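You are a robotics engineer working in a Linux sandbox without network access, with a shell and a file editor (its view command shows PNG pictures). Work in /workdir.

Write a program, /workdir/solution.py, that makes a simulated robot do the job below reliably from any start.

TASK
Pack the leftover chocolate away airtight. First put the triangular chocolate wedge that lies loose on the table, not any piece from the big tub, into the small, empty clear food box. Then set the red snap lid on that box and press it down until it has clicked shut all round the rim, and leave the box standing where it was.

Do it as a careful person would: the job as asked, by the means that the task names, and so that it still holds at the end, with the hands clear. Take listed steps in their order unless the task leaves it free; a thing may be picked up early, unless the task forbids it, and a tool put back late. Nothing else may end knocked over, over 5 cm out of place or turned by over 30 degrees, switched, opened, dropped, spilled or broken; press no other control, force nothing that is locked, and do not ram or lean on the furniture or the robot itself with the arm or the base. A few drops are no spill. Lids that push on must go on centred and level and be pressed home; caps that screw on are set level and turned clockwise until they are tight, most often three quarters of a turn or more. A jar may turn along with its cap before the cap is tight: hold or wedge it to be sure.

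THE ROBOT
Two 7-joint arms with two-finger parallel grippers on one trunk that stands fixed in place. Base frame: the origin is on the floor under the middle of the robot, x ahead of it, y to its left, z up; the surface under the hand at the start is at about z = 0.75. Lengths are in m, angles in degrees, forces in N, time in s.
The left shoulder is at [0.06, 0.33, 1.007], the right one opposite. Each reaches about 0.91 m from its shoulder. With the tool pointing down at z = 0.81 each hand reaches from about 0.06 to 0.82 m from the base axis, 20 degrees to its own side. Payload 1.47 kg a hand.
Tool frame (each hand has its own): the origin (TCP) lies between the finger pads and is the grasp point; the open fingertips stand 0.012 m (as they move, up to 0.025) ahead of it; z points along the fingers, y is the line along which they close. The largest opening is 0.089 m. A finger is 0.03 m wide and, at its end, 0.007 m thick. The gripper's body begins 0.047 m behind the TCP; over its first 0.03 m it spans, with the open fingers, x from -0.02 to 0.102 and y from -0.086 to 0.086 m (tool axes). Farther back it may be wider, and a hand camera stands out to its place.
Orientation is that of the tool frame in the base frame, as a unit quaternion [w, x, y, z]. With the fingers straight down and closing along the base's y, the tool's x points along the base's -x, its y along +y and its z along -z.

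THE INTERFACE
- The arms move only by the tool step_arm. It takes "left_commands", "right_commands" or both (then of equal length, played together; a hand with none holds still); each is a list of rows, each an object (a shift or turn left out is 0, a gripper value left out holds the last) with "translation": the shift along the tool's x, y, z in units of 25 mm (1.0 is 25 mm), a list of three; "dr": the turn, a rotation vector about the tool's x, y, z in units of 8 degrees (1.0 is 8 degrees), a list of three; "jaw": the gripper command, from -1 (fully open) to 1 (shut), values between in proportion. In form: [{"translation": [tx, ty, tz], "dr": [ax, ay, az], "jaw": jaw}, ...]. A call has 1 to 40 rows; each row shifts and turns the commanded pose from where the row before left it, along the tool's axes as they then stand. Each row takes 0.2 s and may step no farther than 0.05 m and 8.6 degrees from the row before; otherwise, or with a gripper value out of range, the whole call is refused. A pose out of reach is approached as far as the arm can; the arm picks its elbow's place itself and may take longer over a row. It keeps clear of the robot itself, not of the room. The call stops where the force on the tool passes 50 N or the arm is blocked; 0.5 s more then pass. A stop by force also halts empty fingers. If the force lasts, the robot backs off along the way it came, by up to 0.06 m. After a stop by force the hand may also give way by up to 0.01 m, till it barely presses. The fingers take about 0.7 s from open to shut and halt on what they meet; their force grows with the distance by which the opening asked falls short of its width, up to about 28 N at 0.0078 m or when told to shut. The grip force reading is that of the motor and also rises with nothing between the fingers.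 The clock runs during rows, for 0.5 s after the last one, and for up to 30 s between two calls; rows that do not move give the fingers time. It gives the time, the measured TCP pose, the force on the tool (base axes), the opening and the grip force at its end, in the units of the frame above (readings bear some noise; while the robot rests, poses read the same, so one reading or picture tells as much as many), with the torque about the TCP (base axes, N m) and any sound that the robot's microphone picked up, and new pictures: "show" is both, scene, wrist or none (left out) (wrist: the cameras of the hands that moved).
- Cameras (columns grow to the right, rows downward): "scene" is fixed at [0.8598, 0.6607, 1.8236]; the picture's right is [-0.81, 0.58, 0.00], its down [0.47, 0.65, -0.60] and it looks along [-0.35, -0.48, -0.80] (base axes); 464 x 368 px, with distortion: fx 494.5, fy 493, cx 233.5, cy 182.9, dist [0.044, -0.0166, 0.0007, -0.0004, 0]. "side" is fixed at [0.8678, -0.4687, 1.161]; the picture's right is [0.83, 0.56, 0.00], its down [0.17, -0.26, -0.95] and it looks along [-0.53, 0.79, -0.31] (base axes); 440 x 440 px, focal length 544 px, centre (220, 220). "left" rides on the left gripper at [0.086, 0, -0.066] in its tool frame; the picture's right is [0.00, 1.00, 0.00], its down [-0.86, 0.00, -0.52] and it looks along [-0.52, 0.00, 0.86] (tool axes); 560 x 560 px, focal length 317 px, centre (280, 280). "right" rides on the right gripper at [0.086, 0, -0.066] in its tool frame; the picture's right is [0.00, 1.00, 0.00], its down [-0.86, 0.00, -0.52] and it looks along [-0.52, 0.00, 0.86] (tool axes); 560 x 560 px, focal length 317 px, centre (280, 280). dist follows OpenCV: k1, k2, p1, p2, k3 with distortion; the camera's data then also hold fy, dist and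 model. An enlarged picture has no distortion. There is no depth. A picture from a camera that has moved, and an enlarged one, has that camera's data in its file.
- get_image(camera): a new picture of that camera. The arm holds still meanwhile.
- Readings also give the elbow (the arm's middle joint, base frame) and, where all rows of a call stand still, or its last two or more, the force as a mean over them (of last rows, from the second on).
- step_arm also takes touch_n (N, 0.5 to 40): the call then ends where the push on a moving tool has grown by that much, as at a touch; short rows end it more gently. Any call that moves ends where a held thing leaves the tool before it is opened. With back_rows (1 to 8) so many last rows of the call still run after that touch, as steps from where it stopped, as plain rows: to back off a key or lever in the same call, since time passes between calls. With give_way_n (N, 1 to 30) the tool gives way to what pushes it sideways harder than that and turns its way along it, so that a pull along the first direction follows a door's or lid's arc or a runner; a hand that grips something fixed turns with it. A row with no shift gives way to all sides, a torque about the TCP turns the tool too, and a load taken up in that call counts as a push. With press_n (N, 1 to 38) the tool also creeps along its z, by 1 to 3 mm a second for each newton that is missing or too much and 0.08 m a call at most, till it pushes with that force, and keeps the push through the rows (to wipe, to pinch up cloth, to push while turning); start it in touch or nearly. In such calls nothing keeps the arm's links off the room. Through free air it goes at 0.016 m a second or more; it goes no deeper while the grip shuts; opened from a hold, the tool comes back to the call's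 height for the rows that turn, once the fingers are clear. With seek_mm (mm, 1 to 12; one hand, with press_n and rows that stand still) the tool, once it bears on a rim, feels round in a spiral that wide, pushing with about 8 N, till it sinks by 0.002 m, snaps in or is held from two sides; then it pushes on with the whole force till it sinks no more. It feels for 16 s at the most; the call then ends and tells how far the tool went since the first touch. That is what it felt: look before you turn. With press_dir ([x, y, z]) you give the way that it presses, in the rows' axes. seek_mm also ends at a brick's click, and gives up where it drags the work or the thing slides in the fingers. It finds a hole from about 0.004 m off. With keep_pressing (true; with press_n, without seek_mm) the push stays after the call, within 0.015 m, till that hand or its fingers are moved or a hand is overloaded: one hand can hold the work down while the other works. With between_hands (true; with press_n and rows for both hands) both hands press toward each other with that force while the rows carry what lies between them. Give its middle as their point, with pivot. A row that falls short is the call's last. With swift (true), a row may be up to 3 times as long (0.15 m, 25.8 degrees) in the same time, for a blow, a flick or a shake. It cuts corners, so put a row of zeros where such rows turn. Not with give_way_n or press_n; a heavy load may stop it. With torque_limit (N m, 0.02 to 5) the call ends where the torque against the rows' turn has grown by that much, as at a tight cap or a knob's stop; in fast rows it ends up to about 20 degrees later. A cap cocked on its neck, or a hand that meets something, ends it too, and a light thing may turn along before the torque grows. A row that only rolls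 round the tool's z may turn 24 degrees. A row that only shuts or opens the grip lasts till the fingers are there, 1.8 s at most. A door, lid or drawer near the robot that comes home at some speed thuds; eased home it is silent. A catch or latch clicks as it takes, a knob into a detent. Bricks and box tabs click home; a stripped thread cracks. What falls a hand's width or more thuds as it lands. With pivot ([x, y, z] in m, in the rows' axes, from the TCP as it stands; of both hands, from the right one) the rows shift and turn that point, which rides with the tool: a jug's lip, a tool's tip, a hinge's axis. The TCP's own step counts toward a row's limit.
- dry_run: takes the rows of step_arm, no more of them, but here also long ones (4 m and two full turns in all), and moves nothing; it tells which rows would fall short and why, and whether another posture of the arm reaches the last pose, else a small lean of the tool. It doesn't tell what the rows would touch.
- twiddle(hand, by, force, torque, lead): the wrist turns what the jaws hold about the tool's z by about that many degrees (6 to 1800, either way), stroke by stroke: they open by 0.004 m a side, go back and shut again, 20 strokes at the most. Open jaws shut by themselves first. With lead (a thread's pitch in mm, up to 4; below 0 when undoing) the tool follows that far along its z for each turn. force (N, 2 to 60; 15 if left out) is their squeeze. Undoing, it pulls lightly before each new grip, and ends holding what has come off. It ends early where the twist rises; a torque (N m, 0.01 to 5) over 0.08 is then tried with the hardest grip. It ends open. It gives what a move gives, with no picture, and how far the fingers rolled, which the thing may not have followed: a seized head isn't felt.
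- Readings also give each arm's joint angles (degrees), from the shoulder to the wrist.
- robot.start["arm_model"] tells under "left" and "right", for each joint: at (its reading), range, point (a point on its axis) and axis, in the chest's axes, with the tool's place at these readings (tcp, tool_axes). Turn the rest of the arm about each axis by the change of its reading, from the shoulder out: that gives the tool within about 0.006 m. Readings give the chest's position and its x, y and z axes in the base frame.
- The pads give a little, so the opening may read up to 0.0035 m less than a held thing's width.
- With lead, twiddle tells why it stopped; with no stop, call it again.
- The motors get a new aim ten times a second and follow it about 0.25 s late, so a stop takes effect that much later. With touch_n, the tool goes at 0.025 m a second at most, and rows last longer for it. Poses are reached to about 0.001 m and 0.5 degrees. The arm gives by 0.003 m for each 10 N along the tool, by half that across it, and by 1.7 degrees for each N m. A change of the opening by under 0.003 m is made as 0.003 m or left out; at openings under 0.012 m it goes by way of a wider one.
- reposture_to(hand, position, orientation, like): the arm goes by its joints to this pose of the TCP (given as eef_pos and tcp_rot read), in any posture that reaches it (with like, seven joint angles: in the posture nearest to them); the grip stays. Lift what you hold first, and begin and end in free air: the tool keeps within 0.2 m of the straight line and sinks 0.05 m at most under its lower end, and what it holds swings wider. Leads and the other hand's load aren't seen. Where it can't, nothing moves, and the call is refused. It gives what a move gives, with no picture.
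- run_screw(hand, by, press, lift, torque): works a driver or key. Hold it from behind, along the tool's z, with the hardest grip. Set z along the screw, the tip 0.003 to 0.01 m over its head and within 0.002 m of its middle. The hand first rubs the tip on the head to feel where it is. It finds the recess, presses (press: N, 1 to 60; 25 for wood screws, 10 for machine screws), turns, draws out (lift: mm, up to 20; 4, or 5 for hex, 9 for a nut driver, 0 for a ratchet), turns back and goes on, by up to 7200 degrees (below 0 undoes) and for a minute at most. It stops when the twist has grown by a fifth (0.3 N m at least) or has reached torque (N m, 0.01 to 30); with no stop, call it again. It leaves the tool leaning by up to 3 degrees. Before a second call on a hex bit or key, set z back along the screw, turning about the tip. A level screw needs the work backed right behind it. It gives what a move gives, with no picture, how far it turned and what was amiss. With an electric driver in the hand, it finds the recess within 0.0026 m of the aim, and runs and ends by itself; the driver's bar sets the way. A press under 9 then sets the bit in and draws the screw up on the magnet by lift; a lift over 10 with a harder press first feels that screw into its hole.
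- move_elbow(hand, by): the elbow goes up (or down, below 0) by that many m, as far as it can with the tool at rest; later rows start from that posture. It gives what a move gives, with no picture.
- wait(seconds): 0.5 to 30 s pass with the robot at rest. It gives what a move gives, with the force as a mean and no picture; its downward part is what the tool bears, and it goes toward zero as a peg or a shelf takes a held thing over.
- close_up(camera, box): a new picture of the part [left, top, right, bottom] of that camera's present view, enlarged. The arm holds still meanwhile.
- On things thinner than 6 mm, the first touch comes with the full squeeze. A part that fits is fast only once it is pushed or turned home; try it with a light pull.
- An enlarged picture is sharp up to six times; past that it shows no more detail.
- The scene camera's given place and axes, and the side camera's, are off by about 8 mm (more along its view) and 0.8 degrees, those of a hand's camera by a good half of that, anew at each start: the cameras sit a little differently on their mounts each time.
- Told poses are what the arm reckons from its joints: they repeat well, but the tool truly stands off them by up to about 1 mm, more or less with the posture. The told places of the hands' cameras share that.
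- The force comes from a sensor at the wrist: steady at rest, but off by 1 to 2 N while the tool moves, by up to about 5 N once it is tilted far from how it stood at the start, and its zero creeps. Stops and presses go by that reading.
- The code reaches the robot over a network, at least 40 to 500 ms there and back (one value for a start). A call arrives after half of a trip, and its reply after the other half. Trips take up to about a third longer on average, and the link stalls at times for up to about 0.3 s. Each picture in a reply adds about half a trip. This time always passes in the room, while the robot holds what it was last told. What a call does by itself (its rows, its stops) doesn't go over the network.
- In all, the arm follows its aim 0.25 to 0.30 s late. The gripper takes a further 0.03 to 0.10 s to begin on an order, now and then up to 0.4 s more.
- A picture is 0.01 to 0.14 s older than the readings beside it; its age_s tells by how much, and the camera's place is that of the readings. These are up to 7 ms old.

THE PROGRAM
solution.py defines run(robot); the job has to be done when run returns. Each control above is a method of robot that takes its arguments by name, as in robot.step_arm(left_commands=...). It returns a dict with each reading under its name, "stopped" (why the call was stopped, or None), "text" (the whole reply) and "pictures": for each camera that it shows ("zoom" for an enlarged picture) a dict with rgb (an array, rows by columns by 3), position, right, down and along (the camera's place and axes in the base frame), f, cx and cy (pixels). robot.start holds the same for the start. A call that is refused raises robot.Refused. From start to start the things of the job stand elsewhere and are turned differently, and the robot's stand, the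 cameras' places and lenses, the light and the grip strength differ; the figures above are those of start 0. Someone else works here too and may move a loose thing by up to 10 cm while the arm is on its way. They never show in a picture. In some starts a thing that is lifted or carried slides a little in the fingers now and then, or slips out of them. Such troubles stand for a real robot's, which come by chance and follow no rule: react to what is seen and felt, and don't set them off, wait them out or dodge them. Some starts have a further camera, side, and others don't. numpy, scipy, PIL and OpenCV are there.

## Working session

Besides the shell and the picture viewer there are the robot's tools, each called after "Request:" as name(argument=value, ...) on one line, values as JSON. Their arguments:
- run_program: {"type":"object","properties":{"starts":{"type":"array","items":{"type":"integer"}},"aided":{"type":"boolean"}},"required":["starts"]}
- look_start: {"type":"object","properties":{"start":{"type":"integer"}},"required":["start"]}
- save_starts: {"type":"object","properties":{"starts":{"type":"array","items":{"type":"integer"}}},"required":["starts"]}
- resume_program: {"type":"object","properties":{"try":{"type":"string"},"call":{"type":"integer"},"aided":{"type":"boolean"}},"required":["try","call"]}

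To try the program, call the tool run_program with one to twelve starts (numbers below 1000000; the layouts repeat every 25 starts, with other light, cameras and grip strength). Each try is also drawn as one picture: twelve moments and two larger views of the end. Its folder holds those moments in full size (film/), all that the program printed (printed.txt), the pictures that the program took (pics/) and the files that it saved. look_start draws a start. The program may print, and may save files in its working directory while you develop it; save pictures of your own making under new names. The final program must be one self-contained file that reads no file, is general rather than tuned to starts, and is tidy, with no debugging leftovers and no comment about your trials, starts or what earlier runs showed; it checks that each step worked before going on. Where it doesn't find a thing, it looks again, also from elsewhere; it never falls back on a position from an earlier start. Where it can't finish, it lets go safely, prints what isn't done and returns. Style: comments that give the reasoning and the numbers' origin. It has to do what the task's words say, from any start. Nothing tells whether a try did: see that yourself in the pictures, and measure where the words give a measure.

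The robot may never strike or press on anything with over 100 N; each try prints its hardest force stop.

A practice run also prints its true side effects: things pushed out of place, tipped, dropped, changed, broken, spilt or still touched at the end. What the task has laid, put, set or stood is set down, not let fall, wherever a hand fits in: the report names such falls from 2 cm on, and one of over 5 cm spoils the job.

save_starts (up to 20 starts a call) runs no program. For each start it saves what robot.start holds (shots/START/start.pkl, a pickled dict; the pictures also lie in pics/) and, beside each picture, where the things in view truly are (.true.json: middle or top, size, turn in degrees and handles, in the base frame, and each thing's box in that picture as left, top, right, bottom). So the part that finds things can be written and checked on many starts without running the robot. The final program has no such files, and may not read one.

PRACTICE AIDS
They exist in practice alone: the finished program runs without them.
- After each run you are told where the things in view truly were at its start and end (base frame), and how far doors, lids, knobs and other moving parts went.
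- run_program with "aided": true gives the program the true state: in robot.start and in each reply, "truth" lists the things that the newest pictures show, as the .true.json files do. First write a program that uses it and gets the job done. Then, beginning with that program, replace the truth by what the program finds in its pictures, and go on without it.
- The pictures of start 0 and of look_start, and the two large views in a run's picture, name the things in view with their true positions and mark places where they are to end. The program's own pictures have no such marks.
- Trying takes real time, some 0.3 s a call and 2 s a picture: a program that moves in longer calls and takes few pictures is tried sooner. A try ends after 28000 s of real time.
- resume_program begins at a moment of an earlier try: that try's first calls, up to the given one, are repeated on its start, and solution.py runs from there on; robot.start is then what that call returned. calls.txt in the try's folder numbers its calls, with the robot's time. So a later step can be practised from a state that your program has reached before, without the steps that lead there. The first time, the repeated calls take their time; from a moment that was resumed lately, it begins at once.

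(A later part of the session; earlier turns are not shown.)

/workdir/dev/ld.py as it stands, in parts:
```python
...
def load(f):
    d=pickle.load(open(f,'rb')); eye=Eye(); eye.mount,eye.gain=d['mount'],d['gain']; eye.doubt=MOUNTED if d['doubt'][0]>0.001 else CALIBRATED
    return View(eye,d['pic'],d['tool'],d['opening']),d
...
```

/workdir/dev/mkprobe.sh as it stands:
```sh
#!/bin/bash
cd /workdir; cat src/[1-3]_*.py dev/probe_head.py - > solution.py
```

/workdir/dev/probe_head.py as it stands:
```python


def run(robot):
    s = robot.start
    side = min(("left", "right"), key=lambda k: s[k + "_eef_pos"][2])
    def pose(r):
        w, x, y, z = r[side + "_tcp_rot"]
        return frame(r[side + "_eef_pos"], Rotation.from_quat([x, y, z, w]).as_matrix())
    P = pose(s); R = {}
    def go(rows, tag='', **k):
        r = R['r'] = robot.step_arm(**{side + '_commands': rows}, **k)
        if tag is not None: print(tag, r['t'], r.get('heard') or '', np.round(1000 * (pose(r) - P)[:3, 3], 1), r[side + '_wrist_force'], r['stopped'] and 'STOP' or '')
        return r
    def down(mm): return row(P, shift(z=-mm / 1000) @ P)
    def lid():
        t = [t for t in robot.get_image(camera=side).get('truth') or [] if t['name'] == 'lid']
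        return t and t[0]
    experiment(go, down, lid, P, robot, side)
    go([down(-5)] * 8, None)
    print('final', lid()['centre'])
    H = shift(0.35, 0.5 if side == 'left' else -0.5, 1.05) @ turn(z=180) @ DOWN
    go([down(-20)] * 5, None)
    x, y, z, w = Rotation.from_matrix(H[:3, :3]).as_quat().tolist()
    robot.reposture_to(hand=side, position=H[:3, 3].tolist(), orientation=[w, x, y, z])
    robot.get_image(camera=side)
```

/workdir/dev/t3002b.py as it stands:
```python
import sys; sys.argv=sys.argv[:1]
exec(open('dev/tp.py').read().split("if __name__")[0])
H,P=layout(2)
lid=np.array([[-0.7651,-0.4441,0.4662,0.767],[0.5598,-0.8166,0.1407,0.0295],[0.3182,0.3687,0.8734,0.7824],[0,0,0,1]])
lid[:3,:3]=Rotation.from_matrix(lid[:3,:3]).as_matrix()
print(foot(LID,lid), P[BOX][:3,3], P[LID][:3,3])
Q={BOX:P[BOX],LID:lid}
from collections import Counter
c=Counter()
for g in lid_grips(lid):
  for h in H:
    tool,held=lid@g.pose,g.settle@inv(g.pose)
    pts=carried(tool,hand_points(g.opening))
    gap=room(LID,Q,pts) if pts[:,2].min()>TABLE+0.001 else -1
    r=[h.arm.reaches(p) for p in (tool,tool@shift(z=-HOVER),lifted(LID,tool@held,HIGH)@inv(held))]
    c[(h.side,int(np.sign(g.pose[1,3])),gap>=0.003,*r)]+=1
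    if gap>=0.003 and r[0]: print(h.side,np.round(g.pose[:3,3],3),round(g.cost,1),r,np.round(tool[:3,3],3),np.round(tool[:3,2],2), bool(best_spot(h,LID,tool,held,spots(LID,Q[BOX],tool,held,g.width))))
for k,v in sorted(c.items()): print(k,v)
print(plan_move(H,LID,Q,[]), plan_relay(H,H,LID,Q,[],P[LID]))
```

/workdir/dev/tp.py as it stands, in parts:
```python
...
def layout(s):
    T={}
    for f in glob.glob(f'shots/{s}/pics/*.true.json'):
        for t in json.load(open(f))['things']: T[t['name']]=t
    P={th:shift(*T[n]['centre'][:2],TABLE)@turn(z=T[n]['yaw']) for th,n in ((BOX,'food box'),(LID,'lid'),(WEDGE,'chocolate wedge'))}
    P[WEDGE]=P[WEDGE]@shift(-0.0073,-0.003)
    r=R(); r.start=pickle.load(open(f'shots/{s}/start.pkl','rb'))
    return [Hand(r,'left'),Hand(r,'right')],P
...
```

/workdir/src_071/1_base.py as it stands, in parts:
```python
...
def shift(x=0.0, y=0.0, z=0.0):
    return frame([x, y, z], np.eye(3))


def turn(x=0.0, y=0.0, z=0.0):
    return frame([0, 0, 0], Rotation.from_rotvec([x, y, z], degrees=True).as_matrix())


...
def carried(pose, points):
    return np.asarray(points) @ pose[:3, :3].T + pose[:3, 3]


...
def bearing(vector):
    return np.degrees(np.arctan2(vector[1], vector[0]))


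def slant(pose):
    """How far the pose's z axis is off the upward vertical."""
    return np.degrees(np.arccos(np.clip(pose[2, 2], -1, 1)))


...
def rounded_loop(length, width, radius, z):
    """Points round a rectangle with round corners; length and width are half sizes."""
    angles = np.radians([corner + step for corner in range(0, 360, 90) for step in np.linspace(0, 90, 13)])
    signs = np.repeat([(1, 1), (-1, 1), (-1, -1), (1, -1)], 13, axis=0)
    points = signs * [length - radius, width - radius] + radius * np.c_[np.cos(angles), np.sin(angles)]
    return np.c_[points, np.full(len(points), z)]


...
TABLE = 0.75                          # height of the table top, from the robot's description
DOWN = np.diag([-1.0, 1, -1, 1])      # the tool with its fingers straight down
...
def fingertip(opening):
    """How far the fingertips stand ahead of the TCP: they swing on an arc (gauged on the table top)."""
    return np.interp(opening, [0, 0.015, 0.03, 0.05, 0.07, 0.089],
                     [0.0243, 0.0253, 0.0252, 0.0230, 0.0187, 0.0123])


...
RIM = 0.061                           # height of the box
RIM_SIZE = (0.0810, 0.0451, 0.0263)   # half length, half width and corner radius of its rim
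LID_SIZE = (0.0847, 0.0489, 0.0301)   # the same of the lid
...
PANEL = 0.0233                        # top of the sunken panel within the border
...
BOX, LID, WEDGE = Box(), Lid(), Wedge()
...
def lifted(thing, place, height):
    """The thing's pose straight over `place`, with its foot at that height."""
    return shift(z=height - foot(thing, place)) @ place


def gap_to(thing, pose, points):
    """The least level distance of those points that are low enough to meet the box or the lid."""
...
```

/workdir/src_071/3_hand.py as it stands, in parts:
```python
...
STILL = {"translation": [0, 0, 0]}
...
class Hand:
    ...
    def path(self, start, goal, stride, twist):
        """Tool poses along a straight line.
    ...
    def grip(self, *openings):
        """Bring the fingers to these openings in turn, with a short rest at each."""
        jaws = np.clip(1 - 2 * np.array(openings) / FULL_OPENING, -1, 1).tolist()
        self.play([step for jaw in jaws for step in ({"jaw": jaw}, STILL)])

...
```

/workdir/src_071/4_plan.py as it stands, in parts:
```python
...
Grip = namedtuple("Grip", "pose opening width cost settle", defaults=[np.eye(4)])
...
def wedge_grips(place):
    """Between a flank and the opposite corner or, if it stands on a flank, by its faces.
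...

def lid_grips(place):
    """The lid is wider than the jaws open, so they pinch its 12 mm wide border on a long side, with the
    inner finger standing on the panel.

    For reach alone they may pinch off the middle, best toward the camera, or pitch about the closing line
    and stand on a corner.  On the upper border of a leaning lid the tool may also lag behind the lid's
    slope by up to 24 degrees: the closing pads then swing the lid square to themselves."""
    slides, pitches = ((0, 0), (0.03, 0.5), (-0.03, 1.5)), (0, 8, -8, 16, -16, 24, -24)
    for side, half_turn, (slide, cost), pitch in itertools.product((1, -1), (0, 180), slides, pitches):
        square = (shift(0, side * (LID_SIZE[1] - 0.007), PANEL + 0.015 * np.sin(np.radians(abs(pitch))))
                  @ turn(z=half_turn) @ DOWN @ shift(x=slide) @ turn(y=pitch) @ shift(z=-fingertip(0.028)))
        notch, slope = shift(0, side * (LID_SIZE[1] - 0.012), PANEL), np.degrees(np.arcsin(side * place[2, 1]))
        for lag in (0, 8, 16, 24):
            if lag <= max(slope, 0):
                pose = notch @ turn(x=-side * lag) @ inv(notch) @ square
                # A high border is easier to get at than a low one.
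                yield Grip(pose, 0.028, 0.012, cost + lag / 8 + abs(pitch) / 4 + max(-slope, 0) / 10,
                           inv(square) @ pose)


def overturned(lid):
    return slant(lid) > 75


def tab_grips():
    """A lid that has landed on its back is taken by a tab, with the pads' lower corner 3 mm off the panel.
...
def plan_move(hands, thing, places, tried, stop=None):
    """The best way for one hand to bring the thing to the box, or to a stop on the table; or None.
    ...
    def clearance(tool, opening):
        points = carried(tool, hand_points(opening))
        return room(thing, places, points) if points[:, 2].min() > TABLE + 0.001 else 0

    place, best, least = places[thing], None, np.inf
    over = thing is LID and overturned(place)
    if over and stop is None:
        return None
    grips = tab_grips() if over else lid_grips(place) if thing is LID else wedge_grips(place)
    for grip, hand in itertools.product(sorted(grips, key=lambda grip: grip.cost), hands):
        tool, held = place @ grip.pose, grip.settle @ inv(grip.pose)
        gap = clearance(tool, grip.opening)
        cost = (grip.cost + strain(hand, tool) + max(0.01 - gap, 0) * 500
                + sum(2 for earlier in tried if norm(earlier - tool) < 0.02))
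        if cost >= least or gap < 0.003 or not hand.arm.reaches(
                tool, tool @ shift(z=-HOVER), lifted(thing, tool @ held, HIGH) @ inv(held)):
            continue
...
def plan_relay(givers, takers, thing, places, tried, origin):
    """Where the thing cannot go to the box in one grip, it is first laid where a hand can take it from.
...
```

```bash
cd /workdir && export OMP_NUM_THREADS=1 OPENBLAS_NUM_THREADS=1 && cat dev/build.sh dev/debug.py; sed -n 120,150p runs/085_start3000/calls.txt | tr '\n' ';'; echo; cat runs/085_start3000/printed.txt; timeout 550 python dev/tlean.py
```

```text
#!/bin/bash
# build.sh [0|1] [lid drops] [wedge drops]: with the development wrapper (quiet / verbose); no argument: the final program
cd /workdir; cat src/[1-5]_*.py > solution.py
if [ -n "$1" ]; then echo "MOVES = ${MOVES:-0}; VERBOSE = $1; SABOTAGE = {'lid': ${2:-0}, 'wedge': ${3:-0}}" >> solution.py; [ -n "$RESUME" ] && echo "RESUME = $RESUME" >> solution.py; cat dev/debug.py >> solution.py; fi


# ======================================================================= development only
import pickle, sys, traceback
_D = dict(truth={}, n=0, t=0, depth=0, verbose=VERBOSE)
_NAME = {BOX: 'food box', LID: 'lid', WEDGE: 'chocolate wedge'}
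_log = open('log.txt', 'w')
def _say(*a, loud=False):
    print(*a, file=_log, flush=True)
    if loud or _D['verbose']: print(*a)
def _see(reply):
    tr = reply.get('truth') or []
    for t in (tr if isinstance(tr, list) else tr.get('things', [])):
        if t['name'] not in _NAME.values(): continue
        old = _D['truth'].get(t['name'])
        if old and norm(np.subtract(old['centre'], t['centre'])) > 0.012 and t['name'] not in _D.get('held', ()) and not (t['centre'][2] > old['centre'][2] + 0.05):
            _say(f"   TRUTH t={_D['t']} {t['name']} {old['centre']} {old['yaw']} -> {t['centre']} {t['yaw']} tilt {t['tilt']}", loud=t['name'] != _D.get('slipped'))
        _D['truth'][t['name']] = t
    if tr and not any(h.opening < 0.07 and h.pose[2, 3] < 0.83 for h in _D.get('hands', ())): _D['held'] = set()
    for h in _D.get('hands', ()):
        if h.load: _D.setdefault('held', set()).add(_NAME[h.load.thing])
    _D['t'] = reply.get('t', _D['t']); _D['reply'] = reply
    if reply.get('heard'): _say(f"   heard t={_D['t']} {reply['heard']}", loud='snap' not in str(reply['heard']))
    return reply
class _Spy:
    def __init__(self, robot): self.r = robot; self.start = _see(robot.start); self.Refused = robot.Refused
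    def __getattr__(self, name): return lambda **k: _see(getattr(self.r, name)(**k))
_init = Job.__init__
def init(self, robot):
    _init(self, robot); _D['hands'] = self.hands
Job.__init__ = init
_look = Hand.look
def look(self, *a):
    v = _look(self, *a); _D['n'] += 1; v.n = _D['n']
    pic = list(_D['reply']['pictures'].values())[0]
    pickle.dump(dict(pic=pic, tool=self.pose, opening=self.opening, mount=self.eye.mount, doubt=self.eye.doubt, gain=self.eye.gain,
                     truth=dict(_D['truth']), load=self.load and (self.load.thing.name, self.load.pose)), open(f'v{v.n:02d}.pkl', 'wb'))
    return v
Hand.look = look
def _err(thing, s):
    o = f"{thing.name} seen {s.seen:.2f} sup {s.support:.2f} col {s.colour:.2f} at {np.round(s.pose[:3, 3], 4)} yaw {bearing(s.pose[:3, 0]):.1f} tilt {slant(s.pose):.1f}"
    t = _D['truth'].get(_NAME[thing])
    if t:
        c = carried(s.pose, {BOX: [0, 0, 0.0305], LID: [0, 0, 0.0183], WEDGE: [0.0073, 0.003, 0.0113]}[thing])
        o += f" err {np.round(1000 * (c - t['centre']), 1)} {(bearing(s.pose[:3, 0]) - t['yaw'] + 90) % 180 - 90:.1f} truetilt {t['tilt']}"
    return o
def _draw(view, thing, s):
    f = f'o{view.n:02d}.png'
    im = getattr(view, 'im', None)
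    if im is None:
        im = view.im = (255 * (np.clip(view.rgb, 0, 255)[..., ::-1] / 255) ** 0.8).astype(np.uint8).copy(); im[view.free == 0] //= 2
    if s:
        rel = inv(view.told @ s.mount) @ s.pose
        for q in view.pixels(carried(rel, outline(thing.parts, lambda p: view.pixels(carried(rel, p)), 0.003)[0])):
            cv2.circle(im, tuple(np.round(q).astype(int).tolist()), 1, (0, 255, 0) if convincing(s, 0.25) else (255, 0, 255), -1)
    cv2.imwrite(f.replace('png', 'jpg'), im)
_fit, _locate = fit, locate
def fit(views, thing, *a, **k):
    s = _fit(views, thing, *a, **k)
    if not _D['depth']:
        _say(f" v{views[-1].n} {sys._getframe(1).f_code.co_name[:9]}", _err(thing, s), f"mount {np.round(1000 * s.mount[:3, 3], 1)} {np.round(turn_of(s.mount), 2)}" if len(views) > 1 else '')
        _draw(views[-1], thing, s)
    return s
def locate(view, thing, *a, **k):
    _D['depth'] += 1
    s = _locate(view, thing, *a, **k)
    _D['depth'] -= 1
    _say(f" v{view.n} locate", _err(thing, s) if s else thing.name + ' NONE'); _draw(view, thing, s)
    return s
_follow = follow
def follow(view, thing, *a, **k):
    _D['depth'] += 1
    s = _follow(view, thing, *a, **k)
    _D['depth'] -= 1
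    _say(f" v{view.n} follow", _err(thing, s) if s else thing.name + ' NONE'); _draw(view, thing, s)
    return s
_pm = plan_move
def plan_move(*a, **k):
    p = _pm(*a, **k)
    if p: _say(f" plan {p.hand.side} cost {p.grip.cost:.1f} tool tilt {180 - slant(p.grip.pose):.0f} at {np.round(p.grip.pose[:3, 3], 3)} relay {p.relay}")
    return p
_feel = Hand.feel
def feel(self, goal, *a, **k):
    r = _feel(self, goal, *a, **k)
    _say(f"  feel {r} t={_D['t']} z {self.pose[2, 3]:.4f} short {1000 * (self.pose[2, 3] - goal[2, 3]):.1f} F {_D['reply'][self.side + '_wrist_force']} w {self.opening}")
    return r
Hand.feel = feel
_Setback_init = Setback.__init__
def _si(self, *a):
    _Setback_init(self, *a); _say(f"  SETBACK t={_D['t']} v{_D['n']}", *a, loud='slipped' not in a[0] or not _D['truth'])
Setback.__init__ = _si
for _name in ('take', 'let_go', 'press', 'set_down'):
    def _wrap(f, name):
        def g(self, *a, **k):
            _say(f"{name} t={_D['t']} {self.hand.side}", *[getattr(x, 'name', x) for x in a if not isinstance(x, np.ndarray)]); return f(self, *a, **k)
        return g
    setattr(Job, _name, _wrap(getattr(Job, _name), _name))
_run = run
def run(robot):
    global print
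    _p = print
    print = lambda *a, **k: None if str(a[0]).startswith('Setback') else _p(*a, **k)
    try: _run(_Spy(robot))
    except Exception: _p(traceback.format_exc()[-600:])
    _say(f"end t={_D['t']} pictures {_D['n']}", *[f"{n[-3:]} {t['centre']} {t['yaw']}" for n, t in _D['truth'].items() if n == 'lid'], loud=True)
_play = Hand.play
def play(self, rows, **k):
    cmd = getattr(self, '_cmd', None); before = self.pose
    if cmd is None: cmd = self.pose
    for r in rows: cmd = cmd @ shift(*np.multiply(r.get('translation', [0, 0, 0]), 0.025)) @ turn(*np.multiply(r.get('dr', [0, 0, 0]), 8))
    self._cmd = None
    r = _play(self, rows, **k)
    if not r and 'press_n' not in k: self._cmd = cmd
    _say(f"     mv {len(rows)} d {np.round(1000 * (self.pose - before)[:3, 3], 1)} off {np.round(1000 * (self.pose - cmd)[:3, 3], 1)} {np.round(turn_of(self.pose @ inv(cmd)), 2)} {'STOP' if r else ''} at {np.round(self.pose[:3, 3], 4)} w {self.opening} Fz {_D['reply'][self.side + '_wrist_force'][2]} t {_D['t']}") if not _D['verbose'] else 0
    return r
Hand.play = play
_unwind = Hand.unwind
def unwind(self):
    _unwind(self); self._cmd = self.home
Hand.unwind = unwind
_play2 = Hand.play
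def play(self, rows, **k):
    rng = _D.setdefault('rng', np.random.default_rng(int(abs(self.pose).sum() * 1e6)))
    if self.load and SABOTAGE[self.load.thing.name] > 0 and not k and len(rows) > 3:
        level = sum(norm(r["translation"][:2]) for r in rows) > 1
        if level and rng.random() < 0.6:
            SABOTAGE[self.load.thing.name] -= 1
            cut = int(np.clip(len(rows) - 2 - rng.integers(0, 9), 1, len(rows) - 2))
            rows = [dict(r) for r in rows[:cut + 2]]
            rows[cut]['jaw'] = 1 - 2 * (self.opening + 0.012) / 0.089
            _say(f"  sabotage at row {cut}")
            rows += [STILL, STILL, {'jaw': 1}]
    return _play2(self, rows, **k)
Hand.play = play
_inspect = Job.inspect
def inspect(self, thing):
    n = _D.get('slips', 0) != _D.get('told', 0)
    try: return _inspect(self, thing)
    finally:
        if n:
            _D['told'] = _D['slips']; b = _D['truth'].get('food box'); t = _D['truth'].get(_D['slipped'])
            if b and t:
                rel = turn(z=-b['yaw'])[:3, :3] @ np.subtract(t['centre'], b['centre'])
                _say(f"   FELL rel {np.round(rel[:2], 3)} z {t['centre'][2]} yaw {(t['yaw'] - b['yaw'] + 90) % 180 - 90:.0f} tilt {t['tilt']} box {b['centre'][:2]} {b['yaw']}", loud=True)
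Job.inspect = inspect
_slip = Slip.__init__
def slip(self, thing, pose):
    _D['slips'] = _D.get('slips', 0) + 1; _D['slipped'] = _NAME[thing]; _slip(self, thing, pose)
Slip.__init__ = slip

if 'RESUME' in globals():
    _si0 = _Spy.__init__
    def _si1(self, robot):
        _si0(self, robot); st = pickle.load(open(f'/workdir/shots/{RESUME[0]}/start.pkl', 'rb'))
        self.start = {**st, **{k: v for k, v in robot.wait(seconds=0.5).items() if k != 'pictures'}}
    _Spy.__init__ = _si1
    _init0 = Job.__init__
    def init(self, robot):
        _init0(self, robot)
        if RESUME[1] is None: self.handled = {WEDGE}
        else:
            self.packed = True; self.handled = {LID}
            self.origins[LID] = shift(*RESUME[1], TABLE) @ turn(z=-90)
        for h in self.hands: h.unwound = True
        if len(RESUME) > 2:
            d = pickle.load(open(f'/workdir/runs/{RESUME[2]}.pkl', 'rb')); e = self.hands[0].eye
            e.mount, e.doubt, e.gain = d['mount'], CALIBRATED, d['gain']
    Job.__init__ = init

import os
if MOVES:
    _insp2 = Job.inspect
    def inspect(self, thing):
        r = _insp2(self, thing)
        if sys._getframe(1).f_code.co_name == 'take' and thing is not BOX and thing.name not in _D.setdefault('moved', set()):
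            _D['moved'].add(thing.name)
            rng = np.random.default_rng(int(abs(self.hand.pose).sum() * 1e6))
            for _ in range(50):
                d = rng.uniform(0.01, 0.1) * turn(z=rng.uniform(0, 360))[:3, 0]
                p = shift(*d) @ self.places[thing] @ turn(z=rng.uniform(-30, 30))
                if 0.45 < p[0, 3] < 0.72 and room(thing, self.places, carried(p, thing.parts[0])) > 0.03: break
            _say(f"  MOVED {thing.name} {np.round(d[:2], 3)}", loud=True); self.places[thing] = p
        return r
    Job.inspect = inspect
120 289.0 s step_arm;121 291.6 s step_arm;122 292.0 s get_image;123 294.2 s step_arm;124 296.1 s step_arm;125 296.4 s get_image;126 299.4 s step_arm;127 301.1 s step_arm;128 303.9 s step_arm;129 306.5 s step_arm;130 307.7 s step_arm;131 309.2 s step_arm;132 310.6 s step_arm;133 310.9 s get_image;134 313.9 s step_arm;135 315.5 s step_arm;136 318.4 s step_arm;137 320.8 s step_arm;138 322.0 s step_arm;139 323.4 s step_arm;140 325.0 s step_arm;141 325.3 s get_image;142 328.3 s step_arm;143 329.9 s step_arm;144 332.8 s step_arm;145 335.2 s step_arm;146 336.6 s step_arm;147 338.5 s step_arm;148 338.7 s get_image;149 342.7 s step_arm;
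Setback: the lid slipped out of the fingers.
Setback: the lid slipped out of the fingers.
Done: the wedge is in the box and the lid has clicked shut.
 0 box 0.52 0.14 | l310 D0.0 | s327 D0.5 | s300 D2.5 | l332 D4.5 | l 67 D0.0 | l126 D0.0
 1 box 0.59 0.23 | l283 D2.0 | l290 D2.0 | l235 D0.0 | s270 D0.0 | l297 D3.0 | s232 D0.0
 2 box 0.70 0.05 | l226 D0.0 | l305 D5.0 | l262 D0.0 | l258 D0.0 | l195 D0.0 | l219 D0.0
 3 box 0.71 -0.06 | s215 D0.0 | s233 D0.0 | s247 D0.0 | l213 D0.0 | s 83 D0.5 | s 47 NONE
 4 box 0.52 0.19 | s251 D0.0 | l285 D0.0 | s263 D0.0 | l241 D0.0 | l  6 D2.0 | l 81 D0.0
 5 box 0.52 0.15 | l278 D0.0 | l270 D0.0 | l256 D0.0 | l325 D2.0 | s 48 D0.0 | l313 D0.0
 6 box 0.55 0.09 | s260 D0.0 | l261 D0.0 | l227 D0.0 | l314 D1.0 | l226 D0.0 | l  9 D3.0
 7 box 0.52 0.04 | s301 D0.0 | l245 D0.0 | s280 D0.0 | l299 D0.0 | l341 D4.5 | s285 D0.0
 8 box 0.73 0.25 | l259 D1.5 | l207 D0.0 | l238 D0.0 | s264 D0.0 | s256 D0.0 | s 99 D0.0
 9 box 0.61 0.16 | l315 D6.0 | l319 D5.5 | l314 D4.0 | l295 D0.0 | s280 D0.0 | l168 D0.0
10 box 0.64 0.19 | s227 D0.0 | l290 D3.5 | l215 D0.0 | l308 D5.5 | l 35 D5.5 | l  7 NONE
11 box 0.66 0.26 | s254 D0.0 | l259 D0.0 | s232 D0.0 | l302 D7.0 | l269 D1.0 | s 39 D4.0
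12 box 0.45 0.04 | l305 D0.0 | s296 D0.0 | s261 D0.0 | l338 D0.0 | l323 D0.0 | l117 D0.0
13 box 0.46 0.28 | l308 D0.0 | l305 D0.0 | l289 D0.0 | l302 D0.0 | l233 D0.0 | l287 D0.0
14 box 0.49 0.03 | l309 D0.0 | s231 D0.0 | l291 D0.0 | s269 D0.0 | l312 D0.0 | s358 D4.5
15 box 0.53 0.21 | l317 D2.0 | l242 D0.0 | l333 D3.0 | l258 D0.0 | l135 D0.0 | l120 D0.0
16 box 0.67 0.13 | l301 D4.0 | l298 D4.0 | s285 D2.5 | l291 D4.0 | s159 D0.0 | s202 D0.0
17 box 0.62 0.20 | l231 D0.0 | l312 D7.5 | s292 D2.5 | l267 D0.0 | l292 D3.0 | l123 D0.0
18 box 0.68 0.09 | s264 D0.0 | l241 D0.0 | l264 D0.0 | s248 D0.0 | l157 D0.0 | l308 D6.0
19 box 0.55 0.10 | l322 D3.0 | l318 D1.5 | l308 D0.0 | l279 D0.0 | l297 D0.0 | l 34 D2.0
20 box 0.51 0.12 | s266 D0.0 | l294 D0.0 | l292 D0.0 | l284 D0.0 | s304 D4.5 | s129 D0.0
21 box 0.57 0.18 | l227 D0.0 | s316 D3.5 | s309 D0.5 | s270 D0.0 | l202 D0.0 | l252 D0.0
22 box 0.62 0.16 | l298 D9.0 | l309 D5.5 | l269 D1.0 | l313 S5.5 | l356 NONE | s301 D0.0
23 box 0.53 0.04 | l227 D0.0 | l283 D0.0 | s259 D0.0 | l209 D0.0 | l357 D5.5 | l144 D0.0
24 box 0.59 0.13 | l329 D6.5 | l302 D0.0 | l310 D1.5 | l244 D0.0 | l 68 D0.0 | l  1 NONE
('long', True) {'D': 71, 'S': 1}
('short', True) {'D': 28}
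('long', False) {'D': 32, 'NONE': 3}
('short', False) {'D': 14, 'NONE': 1}
```

```bash
cd /workdir && export OMP_NUM_THREADS=1 OPENBLAS_NUM_THREADS=1 && cat > dev/tfar.py <<'EOF'
import sys
exec(open('dev/tp.py').read().split("if __name__")[0])
import multiprocessing as mp
def rest(box,xy,yaw):
    """lid at rest with its middle at xy, on the table and the box's rim: lowest centre"""
    rim=carried(box,np.vstack([np.linspace(a,b,4) for a,b in zip(rounded_loop(*RIM_SIZE,RIM),np.roll(rounded_loop(*RIM_SIZE,RIM),1,0))]))
    best=None
    for rx in range(-60,61,2):
        for ry in range(-60,61,2):
            if np.hypot(rx,ry)>60: continue
            p=lifted(LID,shift(*xy,0)@turn(rx,ry)@turn(z=yaw)@shift(z=-0.018),TABLE)
            l=carried(inv(p),rim); ins=(np.abs(l[:,0])<0.082)&(np.abs(l[:,1])<0.047)
            up=max(0,((l[ins,2]-0.010)/p[2,2]).max()) if ins.any() else 0
            z=carried(p,[0,0,0.018])[2]+up
            if best is None or z<best[0]: best=(z,shift(z=up)@p)
    return best[1]
def cases(s):
    rng=np.random.default_rng(s); H,P=layout(s); out=[]
    while len(out)<6:
        phi=rng.uniform(-70,70); yaw=bearing(P[BOX][:3,0])+rng.uniform(-40,40)
        u=turn(z=phi)[:3,0]; want=rng.uniform(0.012,0.03)
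        for d in np.arange(0,0.2,0.002):
            c=P[BOX][:3,3]+u*d
            if gap_to(BOX,P[BOX],c[None])>want: break
        p=rest(P[BOX],c[:2],yaw)
        if slant(p)>10: out.append((phi,p))
    return out
def one(s):
    H,P=layout(s); o=f'{s:2d} box {P[BOX][0,3]:.2f} {P[BOX][1,3]:.2f}'; rs=[]
    for phi,p in C[s]:
        Q={BOX:P[BOX],LID:p}; t0=time.time()
        pl=plan_move(H,LID,Q,[]); r='D'
        if not pl: pl=plan_relay(H,H,LID,Q,[],P[LID]); r='S'
        if not pl: r='NONE'
        rs.append(r); o+=f' | {phi:3.0f} r{np.degrees(np.arcsin(abs(p[2,1]))):2.0f} p{np.degrees(np.arcsin(abs(p[2,0]))):2.0f} {r}'+(f'{pl.grip.cost:.1f}' if pl else '')
    return o,rs
import os
if not os.path.exists('dev/far.pkl'):
    with mp.Pool(2) as p: pickle.dump(p.map(cases,range(25)),open('dev/far.pkl','wb'))
C=pickle.load(open('dev/far.pkl','rb'))
if __name__=='__main__':
  with mp.Pool(2) as p: res=p.map(one,range(25))
  for o,rs in res:
    if 'NONE' in rs: print(o)
  a=sum((r for _,r in res),[]); print({x:a.count(x) for x in set(a)})
EOF
time timeout 570 python dev/tfar.py
```

```text
 2 box 0.70 0.05 | -33 r59 p 0 NONE | -57 r 3 p28 D6.3 | -44 r57 p 9 NONE |  22 r59 p 4 NONE |  -9 r46 p10 NONE |  19 r24 p19 NONE
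 3 box 0.71 -0.06 | -58 r58 p 2 NONE |  12 r34 p19 NONE |  -3 r36 p16 NONE | -54 r54 p10 NONE | -10 r46 p 5 NONE |  64 r41 p17 NONE
 8 box 0.73 0.25 | -24 r25 p21 NONE |  40 r44 p15 NONE |  -9 r57 p 9 NONE |  -3 r43 p14 NONE | -44 r48 p 0 NONE | -11 r39 p13 NONE
 9 box 0.61 0.16 |  52 r38 p16 D3.0 |  39 r49 p 1 D5.5 |  50 r59 p 8 D9.0 |  -9 r60 p 0 NONE | -69 r 0 p27 D0.0 |  40 r40 p11 D3.0
10 box 0.64 0.19 |  64 r11 p24 D0.0 | -49 r59 p 1 NONE |  26 r59 p 0 NONE |  64 r13 p26 D0.0 |  11 r56 p 1 NONE |  61 r 9 p25 D0.9
16 box 0.67 0.13 |   9 r 1 p33 NONE | -21 r58 p 7 D7.5 |  52 r20 p26 D0.0 |  42 r59 p 1 D1.5 | -48 r54 p 1 D5.5 |  68 r52 p11 D0.0
18 box 0.68 0.09 | -14 r44 p13 NONE | -58 r 4 p28 S6.4 |  20 r58 p 2 NONE | -53 r58 p 3 NONE |  57 r47 p 1 D6.5 | -66 r 2 p29 D0.2
21 box 0.57 0.18 |  39 r46 p 5 D2.0 | -58 r 4 p26 D0.4 | -11 r50 p 1 NONE |  25 r37 p15 D1.0 |  69 r39 p12 D1.0 |  28 r42 p17 D1.0
{'NONE': 26, 'D': 123, 'S': 1}
real	4m16.274s
user	7m48.393s
sys	0m0.237s
```

```bash
cd /workdir && export OMP_NUM_THREADS=1 OPENBLAS_NUM_THREADS=1 && cp -r src src_085 && cat > /tmp/e.py <<'EOF'
exec(open('dev/ed.py').read())
s=open('src/4_plan.py').read() if False else None
import glob
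f=glob.glob('src/4_*.py')[0]
s=open(f).read()
a=s.index('def lid_grips(place):'); b=s.index('def overturned(lid):')
s=s[:a]+'''def lid_grips(place, ends):
    """The lid is wider than the jaws open, so they pinch its 12 mm wide border on a long side, with the
    inner finger standing on the panel.  If it is only to be brought nearer, the ends will do as well.

    For reach alone they may pinch off the middle, best toward the camera, or pitch about the closing line
    and stand on a corner.  On the upper border of a leaning lid the tool may also lag behind the lid's
    slope by up to 24 degrees: the closing pads then swing the lid square to themselves."""
    borders = [(turn(z=yaw) @ shift(0, LID_SIZE[1], PANEL), slide, cost)
               for yaw in (0, 180) for slide, cost in ((0, 0), (0.03, 0.5), (-0.03, 1.5))]
    borders += [(turn(z=yaw) @ shift(0, LID_SIZE[0], PANEL), 0, 4) for yaw in (90, -90) if ends]
    for (border, slide, cost), half_turn, pitch in itertools.product(borders, (0, 180), (0, 8, -8, 16, -16, 24, -24)):
        square = (border @ shift(0, -0.007, 0.015 * np.sin(np.radians(abs(pitch)))) @ turn(z=half_turn) @ DOWN
                  @ shift(x=slide) @ turn(y=pitch) @ shift(z=-fingertip(0.028)))
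        notch, slope = border @ shift(y=-0.012), np.degrees(np.arcsin((place @ border)[2, 1]))
        for lag in (0, 8, 16, 24):
            if lag <= max(slope, 0):
                pose = notch @ turn(x=-lag) @ inv(notch) @ square
                # A high border is easier to get at than a low one.
                yield Grip(pose, 0.028, 0.012, cost + lag / 8 + abs(pitch) / 4 + max(-slope, 0) / 10,
                           inv(square) @ pose)


'''+s[b:]
s=s.replace("grips = tab_grips() if over else lid_grips(place) if thing is LID else wedge_grips(place)","grips = tab_grips() if over else lid_grips(place, stop is not None) if thing is LID else wedge_grips(place)")
open(f,'w').write(s)
EOF
python /tmp/e.py; python - <<'EOF'
import sys,glob
import numpy as np
def load(d):
    g={}; exec(''.join(open(f).read() for f in sorted(glob.glob(d+'/[1-4]_*.py'))),g); return g
a,b=load('src_085'),load('src')
pl=a['turn'](30,10,0)@a['turn'](z=20)
A=sorted((round(g.cost,5),)+tuple(np.round(g.pose,6).ravel()+0)+tuple(np.round(g.settle,6).ravel()+0) for g in a['lid_grips'](pl))
B=sorted((round(g.cost,5),)+tuple(np.round(g.pose,6).ravel()+0)+tuple(np.round(g.settle,6).ravel()+0) for g in b['lid_grips'](pl,False))
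print(len(A),len(B),np.abs(np.array(A)-np.array(B)).max())
EOF
sed -i 's/for g in lid_grips(lid):/for g in lid_grips(lid,True):/' dev/t3002b.py; python dev/t3002b.py | cut -c1-200 | head -50; time timeout 500 python dev/tfar.py
```

```text
210 210 0.0
0.7462628270508632 [0.699 0.049 0.75 ] [ 0.687 -0.2    0.75 ]
('left', -1, False, False, False, False) 5
('left', -1, np.True_, False, False, False) 61
('left', 1, np.False_, False, False, False) 12
('left', 1, np.True_, False, False, False) 146
('right', -1, False, False, False, False) 5
('right', -1, np.True_, False, False, False) 61
('right', 1, np.False_, False, False, False) 12
('right', 1, np.True_, False, False, False) 146
None None
 2 box 0.70 0.05 | -33 r59 p 0 NONE | -57 r 3 p28 D6.3 | -44 r57 p 9 NONE |  22 r59 p 4 NONE |  -9 r46 p10 NONE |  19 r24 p19 S12.0
 3 box 0.71 -0.06 | -58 r58 p 2 NONE |  12 r34 p19 NONE |  -3 r36 p16 NONE | -54 r54 p10 NONE | -10 r46 p 5 NONE |  64 r41 p17 NONE
 8 box 0.73 0.25 | -24 r25 p21 NONE |  40 r44 p15 NONE |  -9 r57 p 9 NONE |  -3 r43 p14 NONE | -44 r48 p 0 NONE | -11 r39 p13 NONE
 9 box 0.61 0.16 |  52 r38 p16 D3.0 |  39 r49 p 1 D5.5 |  50 r59 p 8 D9.0 |  -9 r60 p 0 NONE | -69 r 0 p27 D0.0 |  40 r40 p11 D3.0
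10 box 0.64 0.19 |  64 r11 p24 D0.0 | -49 r59 p 1 NONE |  26 r59 p 0 NONE |  64 r13 p26 D0.0 |  11 r56 p 1 NONE |  61 r 9 p25 D0.9
18 box 0.68 0.09 | -14 r44 p13 NONE | -58 r 4 p28 S6.4 |  20 r58 p 2 NONE | -53 r58 p 3 NONE |  57 r47 p 1 D6.5 | -66 r 2 p29 D0.2
21 box 0.57 0.18 |  39 r46 p 5 D2.0 | -58 r 4 p26 D0.4 | -11 r50 p 1 NONE |  25 r37 p15 D1.0 |  69 r39 p12 D1.0 |  28 r42 p17 D1.0
{'S': 3, 'D': 123, 'NONE': 24}
real	4m37.992s
user	8m28.955s
sys	0m0.124s
```

```bash
cd /workdir && cat dev/slips.py; grep -h "FELL" runs/*/printed.txt | wc -l; grep -H "FELL" runs/*/printed.txt | sed 's/runs\///; s/\/printed.txt:   FELL//' | awk '{print}' | cut -c1-110 | tail -70
```

```text
import re,glob,sys
for log in sorted(glob.glob('runs/0[3-9][0-9]_*/log.txt')+glob.glob('runs/1[0-9][0-9]_*/log.txt')):
    if int(log[5:8])<int(sys.argv[1]): continue
    L=open(log).read().split('\n'); out=[]; thing=None; t0=None; wedge=''
    for i,l in enumerate(L):
        m=re.match(r'take t=\S+ \w+ (\w+)',l)
        if m: thing=m.group(1); t0=None
        m=re.match(r'\s+mv 10 d.* w (\S+) .*t (\S+)$',l)
        if m and 'confirm' in L[i-1] and thing=='lid': t0=float(m.group(2))
        m=re.match(r'\s+feel True.*short (\S+)',l)
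        if m and thing=='wedge': wedge=m.group(1)
        m=re.search(r'SETBACK t=(\S+) .*slipped',l)
        if m and t0: out.append(f'{float(m.group(1))-t0:.1f}'); t0=None
        m=re.match(r'let_go t=(\S+)',l)
        if m and t0: out.append(f'({float(m.group(1))-t0:.0f})'); t0=None
    if any(o[0]!='(' for o in out): print(log[5:-8],'wedge',wedge,' '.join(out))
76
036_start6 rel [-0.037  0.243] z 0.768 yaw -81 tilt 0 box [0.553, 0.087] 171.0
037_start27 rel [-0.18   0.111] z 0.768 yaw -28 tilt 0 box [0.699, 0.049] 118.0
039_start2 rel [-0.148  0.029] z 0.798 yaw 15 tilt 21 box [0.699, 0.049] 118.0
039_start3 rel [ 0.116 -0.186] z 0.768 yaw -9 tilt 0 box [0.707, -0.056] -82.0
039_start3 rel [ 0.088 -0.098] z 0.768 yaw 6 tilt 0 box [0.707, -0.056] -82.0
039_start3 rel [ 0.062 -0.069] z 0.788 yaw 31 tilt 40 box [0.707, -0.056] -82.0
039_start3 rel [ 0.017 -0.061] z 0.793 yaw 6 tilt 51 box [0.707, -0.056] -82.0
039_start3 rel [ 0.096 -0.116] z 0.768 yaw 5 tilt 0 box [0.714, -0.054] -84.0
039_start3 rel [ 0.079 -0.064] z 0.788 yaw 22 tilt 40 box [0.714, -0.054] -84.0
039_start4 rel [0.078 0.085] z 0.768 yaw -21 tilt 0 box [0.516, 0.192] -82.0
039_start6 rel [-0.036  0.176] z 0.768 yaw -41 tilt 0 box [0.553, 0.087] 171.0
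039_start6 rel [-0.015 -0.074] z 0.789 yaw -7 tilt 42 box [0.553, 0.087] 171.0
041_start16 rel [0.007 0.144] z 0.758 yaw -8 tilt 180 box [0.667, 0.127] -163.0
044_start11 rel [ 0.013 -0.071] z 0.79 yaw 7 tilt 43 box [0.655, 0.255] 50.0
044_start13 rel [ 0.009 -0.413] z 0.768 yaw 83 tilt 0 box [0.46, 0.285] 11.0
044_start13 rel [ 0.007 -0.413] z 0.768 yaw 83 tilt 0 box [0.46, 0.285] 11.0
044_start14 rel [0.217 0.097] z 0.768 yaw 15 tilt 0 box [0.491, 0.033] -104.0
044_start14 rel [0.179 0.1  ] z 0.768 yaw 3 tilt 0 box [0.491, 0.033] -104.0
044_start14 rel [-0.004 -0.017] z 0.821 yaw -2 tilt 15 box [0.491, 0.033] -104.0
044_start16 rel [0.018 0.188] z 0.768 yaw -82 tilt 0 box [0.667, 0.127] -163.0
046_start101 rel [-0.01  -0.068] z 0.791 yaw -6 tilt 45 box [0.594, 0.235] 159.0
046_start108 rel [ 0.29  -0.114] z 0.768 yaw -6 tilt 0 box [0.734, 0.251] -82.0
047_start101 rel [-0.046  0.094] z 0.768 yaw 9 tilt 0 box [0.594, 0.235] 159.0
047_start101 rel [-0.057  0.121] z 0.768 yaw 0 tilt 0 box [0.595, 0.236] 160.0
047_start101 rel [-0.022  0.067] z 0.79 yaw 8 tilt 45 box [0.595, 0.236] 160.0
047_start106 rel [-0.018  0.107] z 0.768 yaw -1 tilt 0 box [0.553, 0.087] 171.0
047_start106 rel [-0.    -0.017] z 0.815 yaw 0 tilt 12 box [0.553, 0.087] 171.0
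052_start103 rel [ 0.12  -0.182] z 0.768 yaw -8 tilt 0 box [0.707, -0.056] -82.0
052_start103 rel [ 0.119 -0.185] z 0.768 yaw -8 tilt 0 box [0.707, -0.056] -82.0
052_start109 rel [0.185 0.048] z 0.768 yaw -2 tilt 0 box [0.609, 0.161] -89.0
054_start113 rel [ 0.028 -0.406] z 0.768 yaw 86 tilt 0 box [0.46, 0.285] 11.0
054_start113 rel [ 0.038 -0.383] z 0.768 yaw -86 tilt 0 box [0.46, 0.285] 11.0
054_start113 rel [ 0.031 -0.384] z 0.768 yaw -86 tilt 0 box [0.46, 0.285] 11.0
054_start113 rel [ 0.033 -0.334] z 0.768 yaw -67 tilt 0 box [0.46, 0.285] 11.0
054_start113 rel [ 0.032 -0.169] z 0.768 yaw -22 tilt 0 box [0.46, 0.285] 11.0
054_start116 rel [0.064 0.159] z 0.768 yaw 21 tilt 0 box [0.667, 0.127] -163.0
054_start116 rel [0.065 0.157] z 0.768 yaw 21 tilt 0 box [0.667, 0.127] -163.0
054_start116 rel [0.066 0.158] z 0.768 yaw 22 tilt 0 box [0.667, 0.127] -163.0
054_start116 rel [0.03  0.122] z 0.768 yaw 2 tilt 0 box [0.667, 0.127] -163.0
059_start125 rel [-0.006  0.006] z 0.82 yaw 2 tilt 10 box [0.519, 0.143] -170.0
059_start130 rel [-0.062  0.1  ] z 0.773 yaw -68 tilt 93 box [0.516, 0.154] -151.0
059_start132 rel [ 0.095 -0.092] z 0.761 yaw 89 tilt 0 box [0.524, 0.045] 93.0
059_start132 rel [ 0.111 -0.09 ] z 0.761 yaw -66 tilt 0 box [0.524, 0.045] 93.0
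059_start132 rel [-0.024 -0.019] z 0.819 yaw -2 tilt 14 box [0.524, 0.045] 93.0
059_start137 rel [-0.093 -0.071] z 0.768 yaw -36 tilt 0 box [0.451, 0.043] 92.0
059_start137 rel [-0.041 -0.075] z 0.788 yaw -17 tilt 40 box [0.444, 0.046] 91.0
059_start137 rel [ 0.001 -0.025] z 0.814 yaw 3 tilt 13 box [0.444, 0.046] 91.0
059_start137 rel [ 0.001 -0.06 ] z 0.792 yaw 1 tilt 48 box [0.444, 0.046] 91.0
059_start140 rel [-0.015 -0.011] z 0.777 yaw 38 tilt 93 box [0.535, 0.205] -178.0
059_start140 rel [-0.038  0.138] z 0.768 yaw -1 tilt 0 box [0.535, 0.205] -178.0
059_start140 rel [-0.032  0.141] z 0.768 yaw 0 tilt 0 box [0.535, 0.205] -178.0
059_start142 rel [0.041 0.166] z 0.768 yaw -59 tilt 0 box [0.624, 0.203] -168.0
059_start142 rel [ 0.003 -0.003] z 0.82 yaw 0 tilt 10 box [0.624, 0.203] -168.0
060_start130 rel [0.008 0.12 ] z 0.768 yaw -21 tilt 0 box [0.516, 0.154] -151.0
060_start130 rel [0.    0.007] z 0.816 yaw -1 tilt 10 box [0.516, 0.154] -151.0
060_start201 rel [-0.048  0.141] z 0.768 yaw 1 tilt 0 box [0.594, 0.235] 159.0
060_start208 rel [-0.117 -0.039] z 0.761 yaw -87 tilt 0 box [0.734, 0.251] -82.0
060_start208 rel [ 0.278 -0.113] z 0.768 yaw -4 tilt 0 box [0.734, 0.251] -82.0
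060_start208 rel [ 0.233 -0.098] z 0.768 yaw -2 tilt 0 box [0.734, 0.251] -82.0
060_start216 rel [-0.046 -0.096] z 0.761 yaw 61 tilt 180 box [0.667, 0.126] -163.0
063_start211 rel [-0.289 -0.225] z 0.768 yaw 33 tilt 0 box [0.655, 0.255] 50.0
063_start223 rel [0.002 0.006] z 0.818 yaw 0 tilt 11 box [0.531, 0.038] -11.0
068_start1013 rel [ 0.004 -0.39 ] z 0.768 yaw -90 tilt 0 box [0.46, 0.285] 11.0
068_start1013 rel [0. 0.] z 0.811 yaw 0 tilt 0 box [0.46, 0.285] 11.0
068_start142 rel [ 0.005 -0.14 ] z 0.758 yaw 5 tilt 180 box [0.624, 0.203] -168.0
068_start142 rel [0.081 0.181] z 0.758 yaw 27 tilt 180 box [0.624, 0.203] -168.0
068_start142 rel [0.023 0.139] z 0.768 yaw 3 tilt 0 box [0.624, 0.203] -168.0
068_start223 rel [-0.041 -0.223] z 0.768 yaw -64 tilt 0 box [0.531, 0.038] -11.0
068_start230 rel [-0.     0.004] z 0.816 yaw 0 tilt 9 box [0.516, 0.154] -151.0
068_start235 rel [0.19  0.021] z 0.768 yaw 1 tilt 0 box [0.639, 0.188] -109.0
```

```bash
cd /workdir && dev/mkprobe.sh <<'EOF'
def experiment(go, down, lid, P, robot, side):
    r = go([down(-8.5), STILL, down(21), STILL], 'stroke'); print(r['stopped'])
    print('after', lid()['centre'])
    go([STILL] * 10, 'press', press_n=22, press_dir=(-P[2, :3]).tolist())
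EOF
sed -n 1,60p runs/072_start2027/calls.txt | tr '\n' ';'; ls runs/072_start2027/pics | grep png | tr '\n' ' '
```

```text
1 3.1 s reposture_to;2 4.4 s step_arm;3 7.5 s reposture_to;4 10.1 s step_arm;5 10.4 s get_image;6 14.4 s step_arm;7 17.9 s step_arm;8 18.1 s get_image;9 22.9 s step_arm;10 27.9 s step_arm;11 28.2 s get_image;12 32.9 s step_arm;13 33.1 s close_up;14 38.6 s step_arm;15 38.9 s close_up;16 42.7 s step_arm;17 43.0 s get_image;18 44.8 s step_arm;19 46.8 s step_arm;20 50.6 s step_arm;21 50.9 s get_image;22 56.5 s step_arm;23 56.8 s get_image;24 59.8 s step_arm;25 62.3 s step_arm;26 62.6 s get_image;27 64.2 s step_arm;28 66.1 s step_arm;29 69.9 s step_arm;30 70.2 s get_image;31 75.9 s step_arm;32 76.2 s get_image;33 79.7 s step_arm;34 83.6 s step_arm;35 83.9 s get_image;36 85.3 s step_arm;37 94.2 s step_arm;38 95.6 s step_arm;39 96.8 s step_arm;40 98.2 s step_arm;41 100.1 s step_arm;42 102.7 s step_arm;43 106.0 s step_arm;44 106.3 s get_image;45 111.2 s step_arm;46 115.8 s step_arm;47 116.1 s get_image;48 119.6 s step_arm;49 119.9 s close_up;50 125.1 s step_arm;51 125.7 s close_up;52 129.7 s step_arm;53 130.0 s get_image;54 132.5 s step_arm;55 136.3 s step_arm;56 139.0 s step_arm;57 139.2 s get_image;58 142.2 s step_arm;59 145.2 s step_arm;60 146.7 s step_arm;000_left.png 000_right.png 000_scene.png 000_side.png 006_left.png 010_right.png 015_left.png 017_zoom.png 021_zoom.png 023_left.png 029_left.png 032_left.png 036_left.png 041_left.png 044_left.png 048_left.png 060_left.png 064_right.png 066_zoom.png 069_zoom.png 071_right.png 076_right.png 082_right.png 086_right.png 094_right.png 101_right.png 107_left.png 116_left.png 126_left.png 134_left.png 
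```

Request:
resume_program(try="085_start3000", call=126, aided=true)

```text
start 3000: the program ran to its end; ended at 312 s after 8 calls; force stops 0; side effects: none; picture: runs/086_start3000/film.png
truly, at the start (base frame, m): chocolate wedge middle [0.698, 0.156, 0.761], turned 20.0 degrees; food box middle [0.519, 0.143, 0.78], turned -170.0 degrees; lid middle [0.6, -0.023, 0.768], turned -90.0 degrees
truly, at the end (base frame, m): chocolate wedge middle [0.527, 0.146, 0.765], turned 86.0 degrees; food box middle [0.519, 0.142, 0.78], turned -169.0 degrees
truly, parts that move: gas knob turns from 0 (shut) to 170 (open) degrees: 0 at the start, 0 to 0 on the way, 0 at the end; cartridge cover turns from 0 (shut) to 100 (open) degrees: -0 at the start, -0 to -0 on the way, -0 at the end; kitchen scale tare button slides from 0 (shut) to 2 (open) mm: -0 at the start, -0 to -0 on the way, -0 at the end
stroke 301.1 snap [ 0.6 -0.3 -6.2] [-2.5, 0.8, 11.1] 
None
after [0.519, 0.142, 0.809]
press 304.4  [ 1.3 -0.9 -6.4] [-5.4, 2.9, 21.4] 
final [0.519, 0.142, 0.809]
```

Request:
resume_program(try="085_start3000", call=134, aided=true)

```text
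start 3000: the program ran to its end; ended at 326 s after 8 calls; force stops 0; side effects: none; picture: runs/087_start3000/film.png
truly, at the start (base frame, m): chocolate wedge middle [0.698, 0.156, 0.761], turned 20.0 degrees; food box middle [0.519, 0.143, 0.78], turned -170.0 degrees; lid middle [0.6, -0.023, 0.768], turned -90.0 degrees
truly, at the end (base frame, m): chocolate wedge middle [0.528, 0.147, 0.765], turned 86.0 degrees; food box middle [0.52, 0.142, 0.78], turned -169.0 degrees
stroke 315.5  [ 1.3  0.  -5.3] [-2.9, 1.0, 12.1] 
None
after [0.52, 0.142, 0.809]
press 318.8  [ 2.6 -0.6 -5.3] [-4.9, 2.1, 21.3] 
final [0.52, 0.142, 0.809]
```

Request:
resume_program(try="085_start3000", call=142, aided=true)

```text
start 3000: the program ran to its end; ended at 340 s after 8 calls; force stops 1, the hardest at 50 N; side effects: none; picture: runs/088_start3000/film.png
truly, at the start (base frame, m): chocolate wedge middle [0.698, 0.156, 0.761], turned 20.0 degrees; food box middle [0.519, 0.143, 0.78], turned -170.0 degrees; lid middle [0.6, -0.023, 0.768], turned -90.0 degrees
truly, at the end (base frame, m): chocolate wedge middle [0.529, 0.146, 0.765], turned 85.0 degrees; food box middle [0.521, 0.142, 0.78], turned -170.0 degrees
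stroke 329.9  [ 0.  -0.5 -3.9] [-1.3, 0.7, 2.7] STOP
stopped in row 4 (left hand): the force on the tool passed its limit at 50 N (the readings are from after the stop); the commanded pose is now the measured one
after [0.52, 0.142, 0.809]
press 333.2  [ 1.9 -1.7 -4.4] [-6.5, 3.1, 21.7] 
final [0.521, 0.142, 0.809]
```

```bash
cd /workdir && ls runs/085_start3000; python - <<'EOF'
import cv2,numpy as np
d='runs/072_start2027/pics/'
ims=[cv2.resize(cv2.imread(d+f+'.png'),(400,400),interpolation=cv2.INTER_AREA) for f in ('023_left','029_left','032_left','036_left','041_left','044_left')]
cv2.imwrite('view/a.png',np.vstack([np.hstack(ims[:3]),np.hstack(ims[3:])]))
EOF
```

```text
calls.txt
film
film.png
pics
printed.txt
solution.py
```

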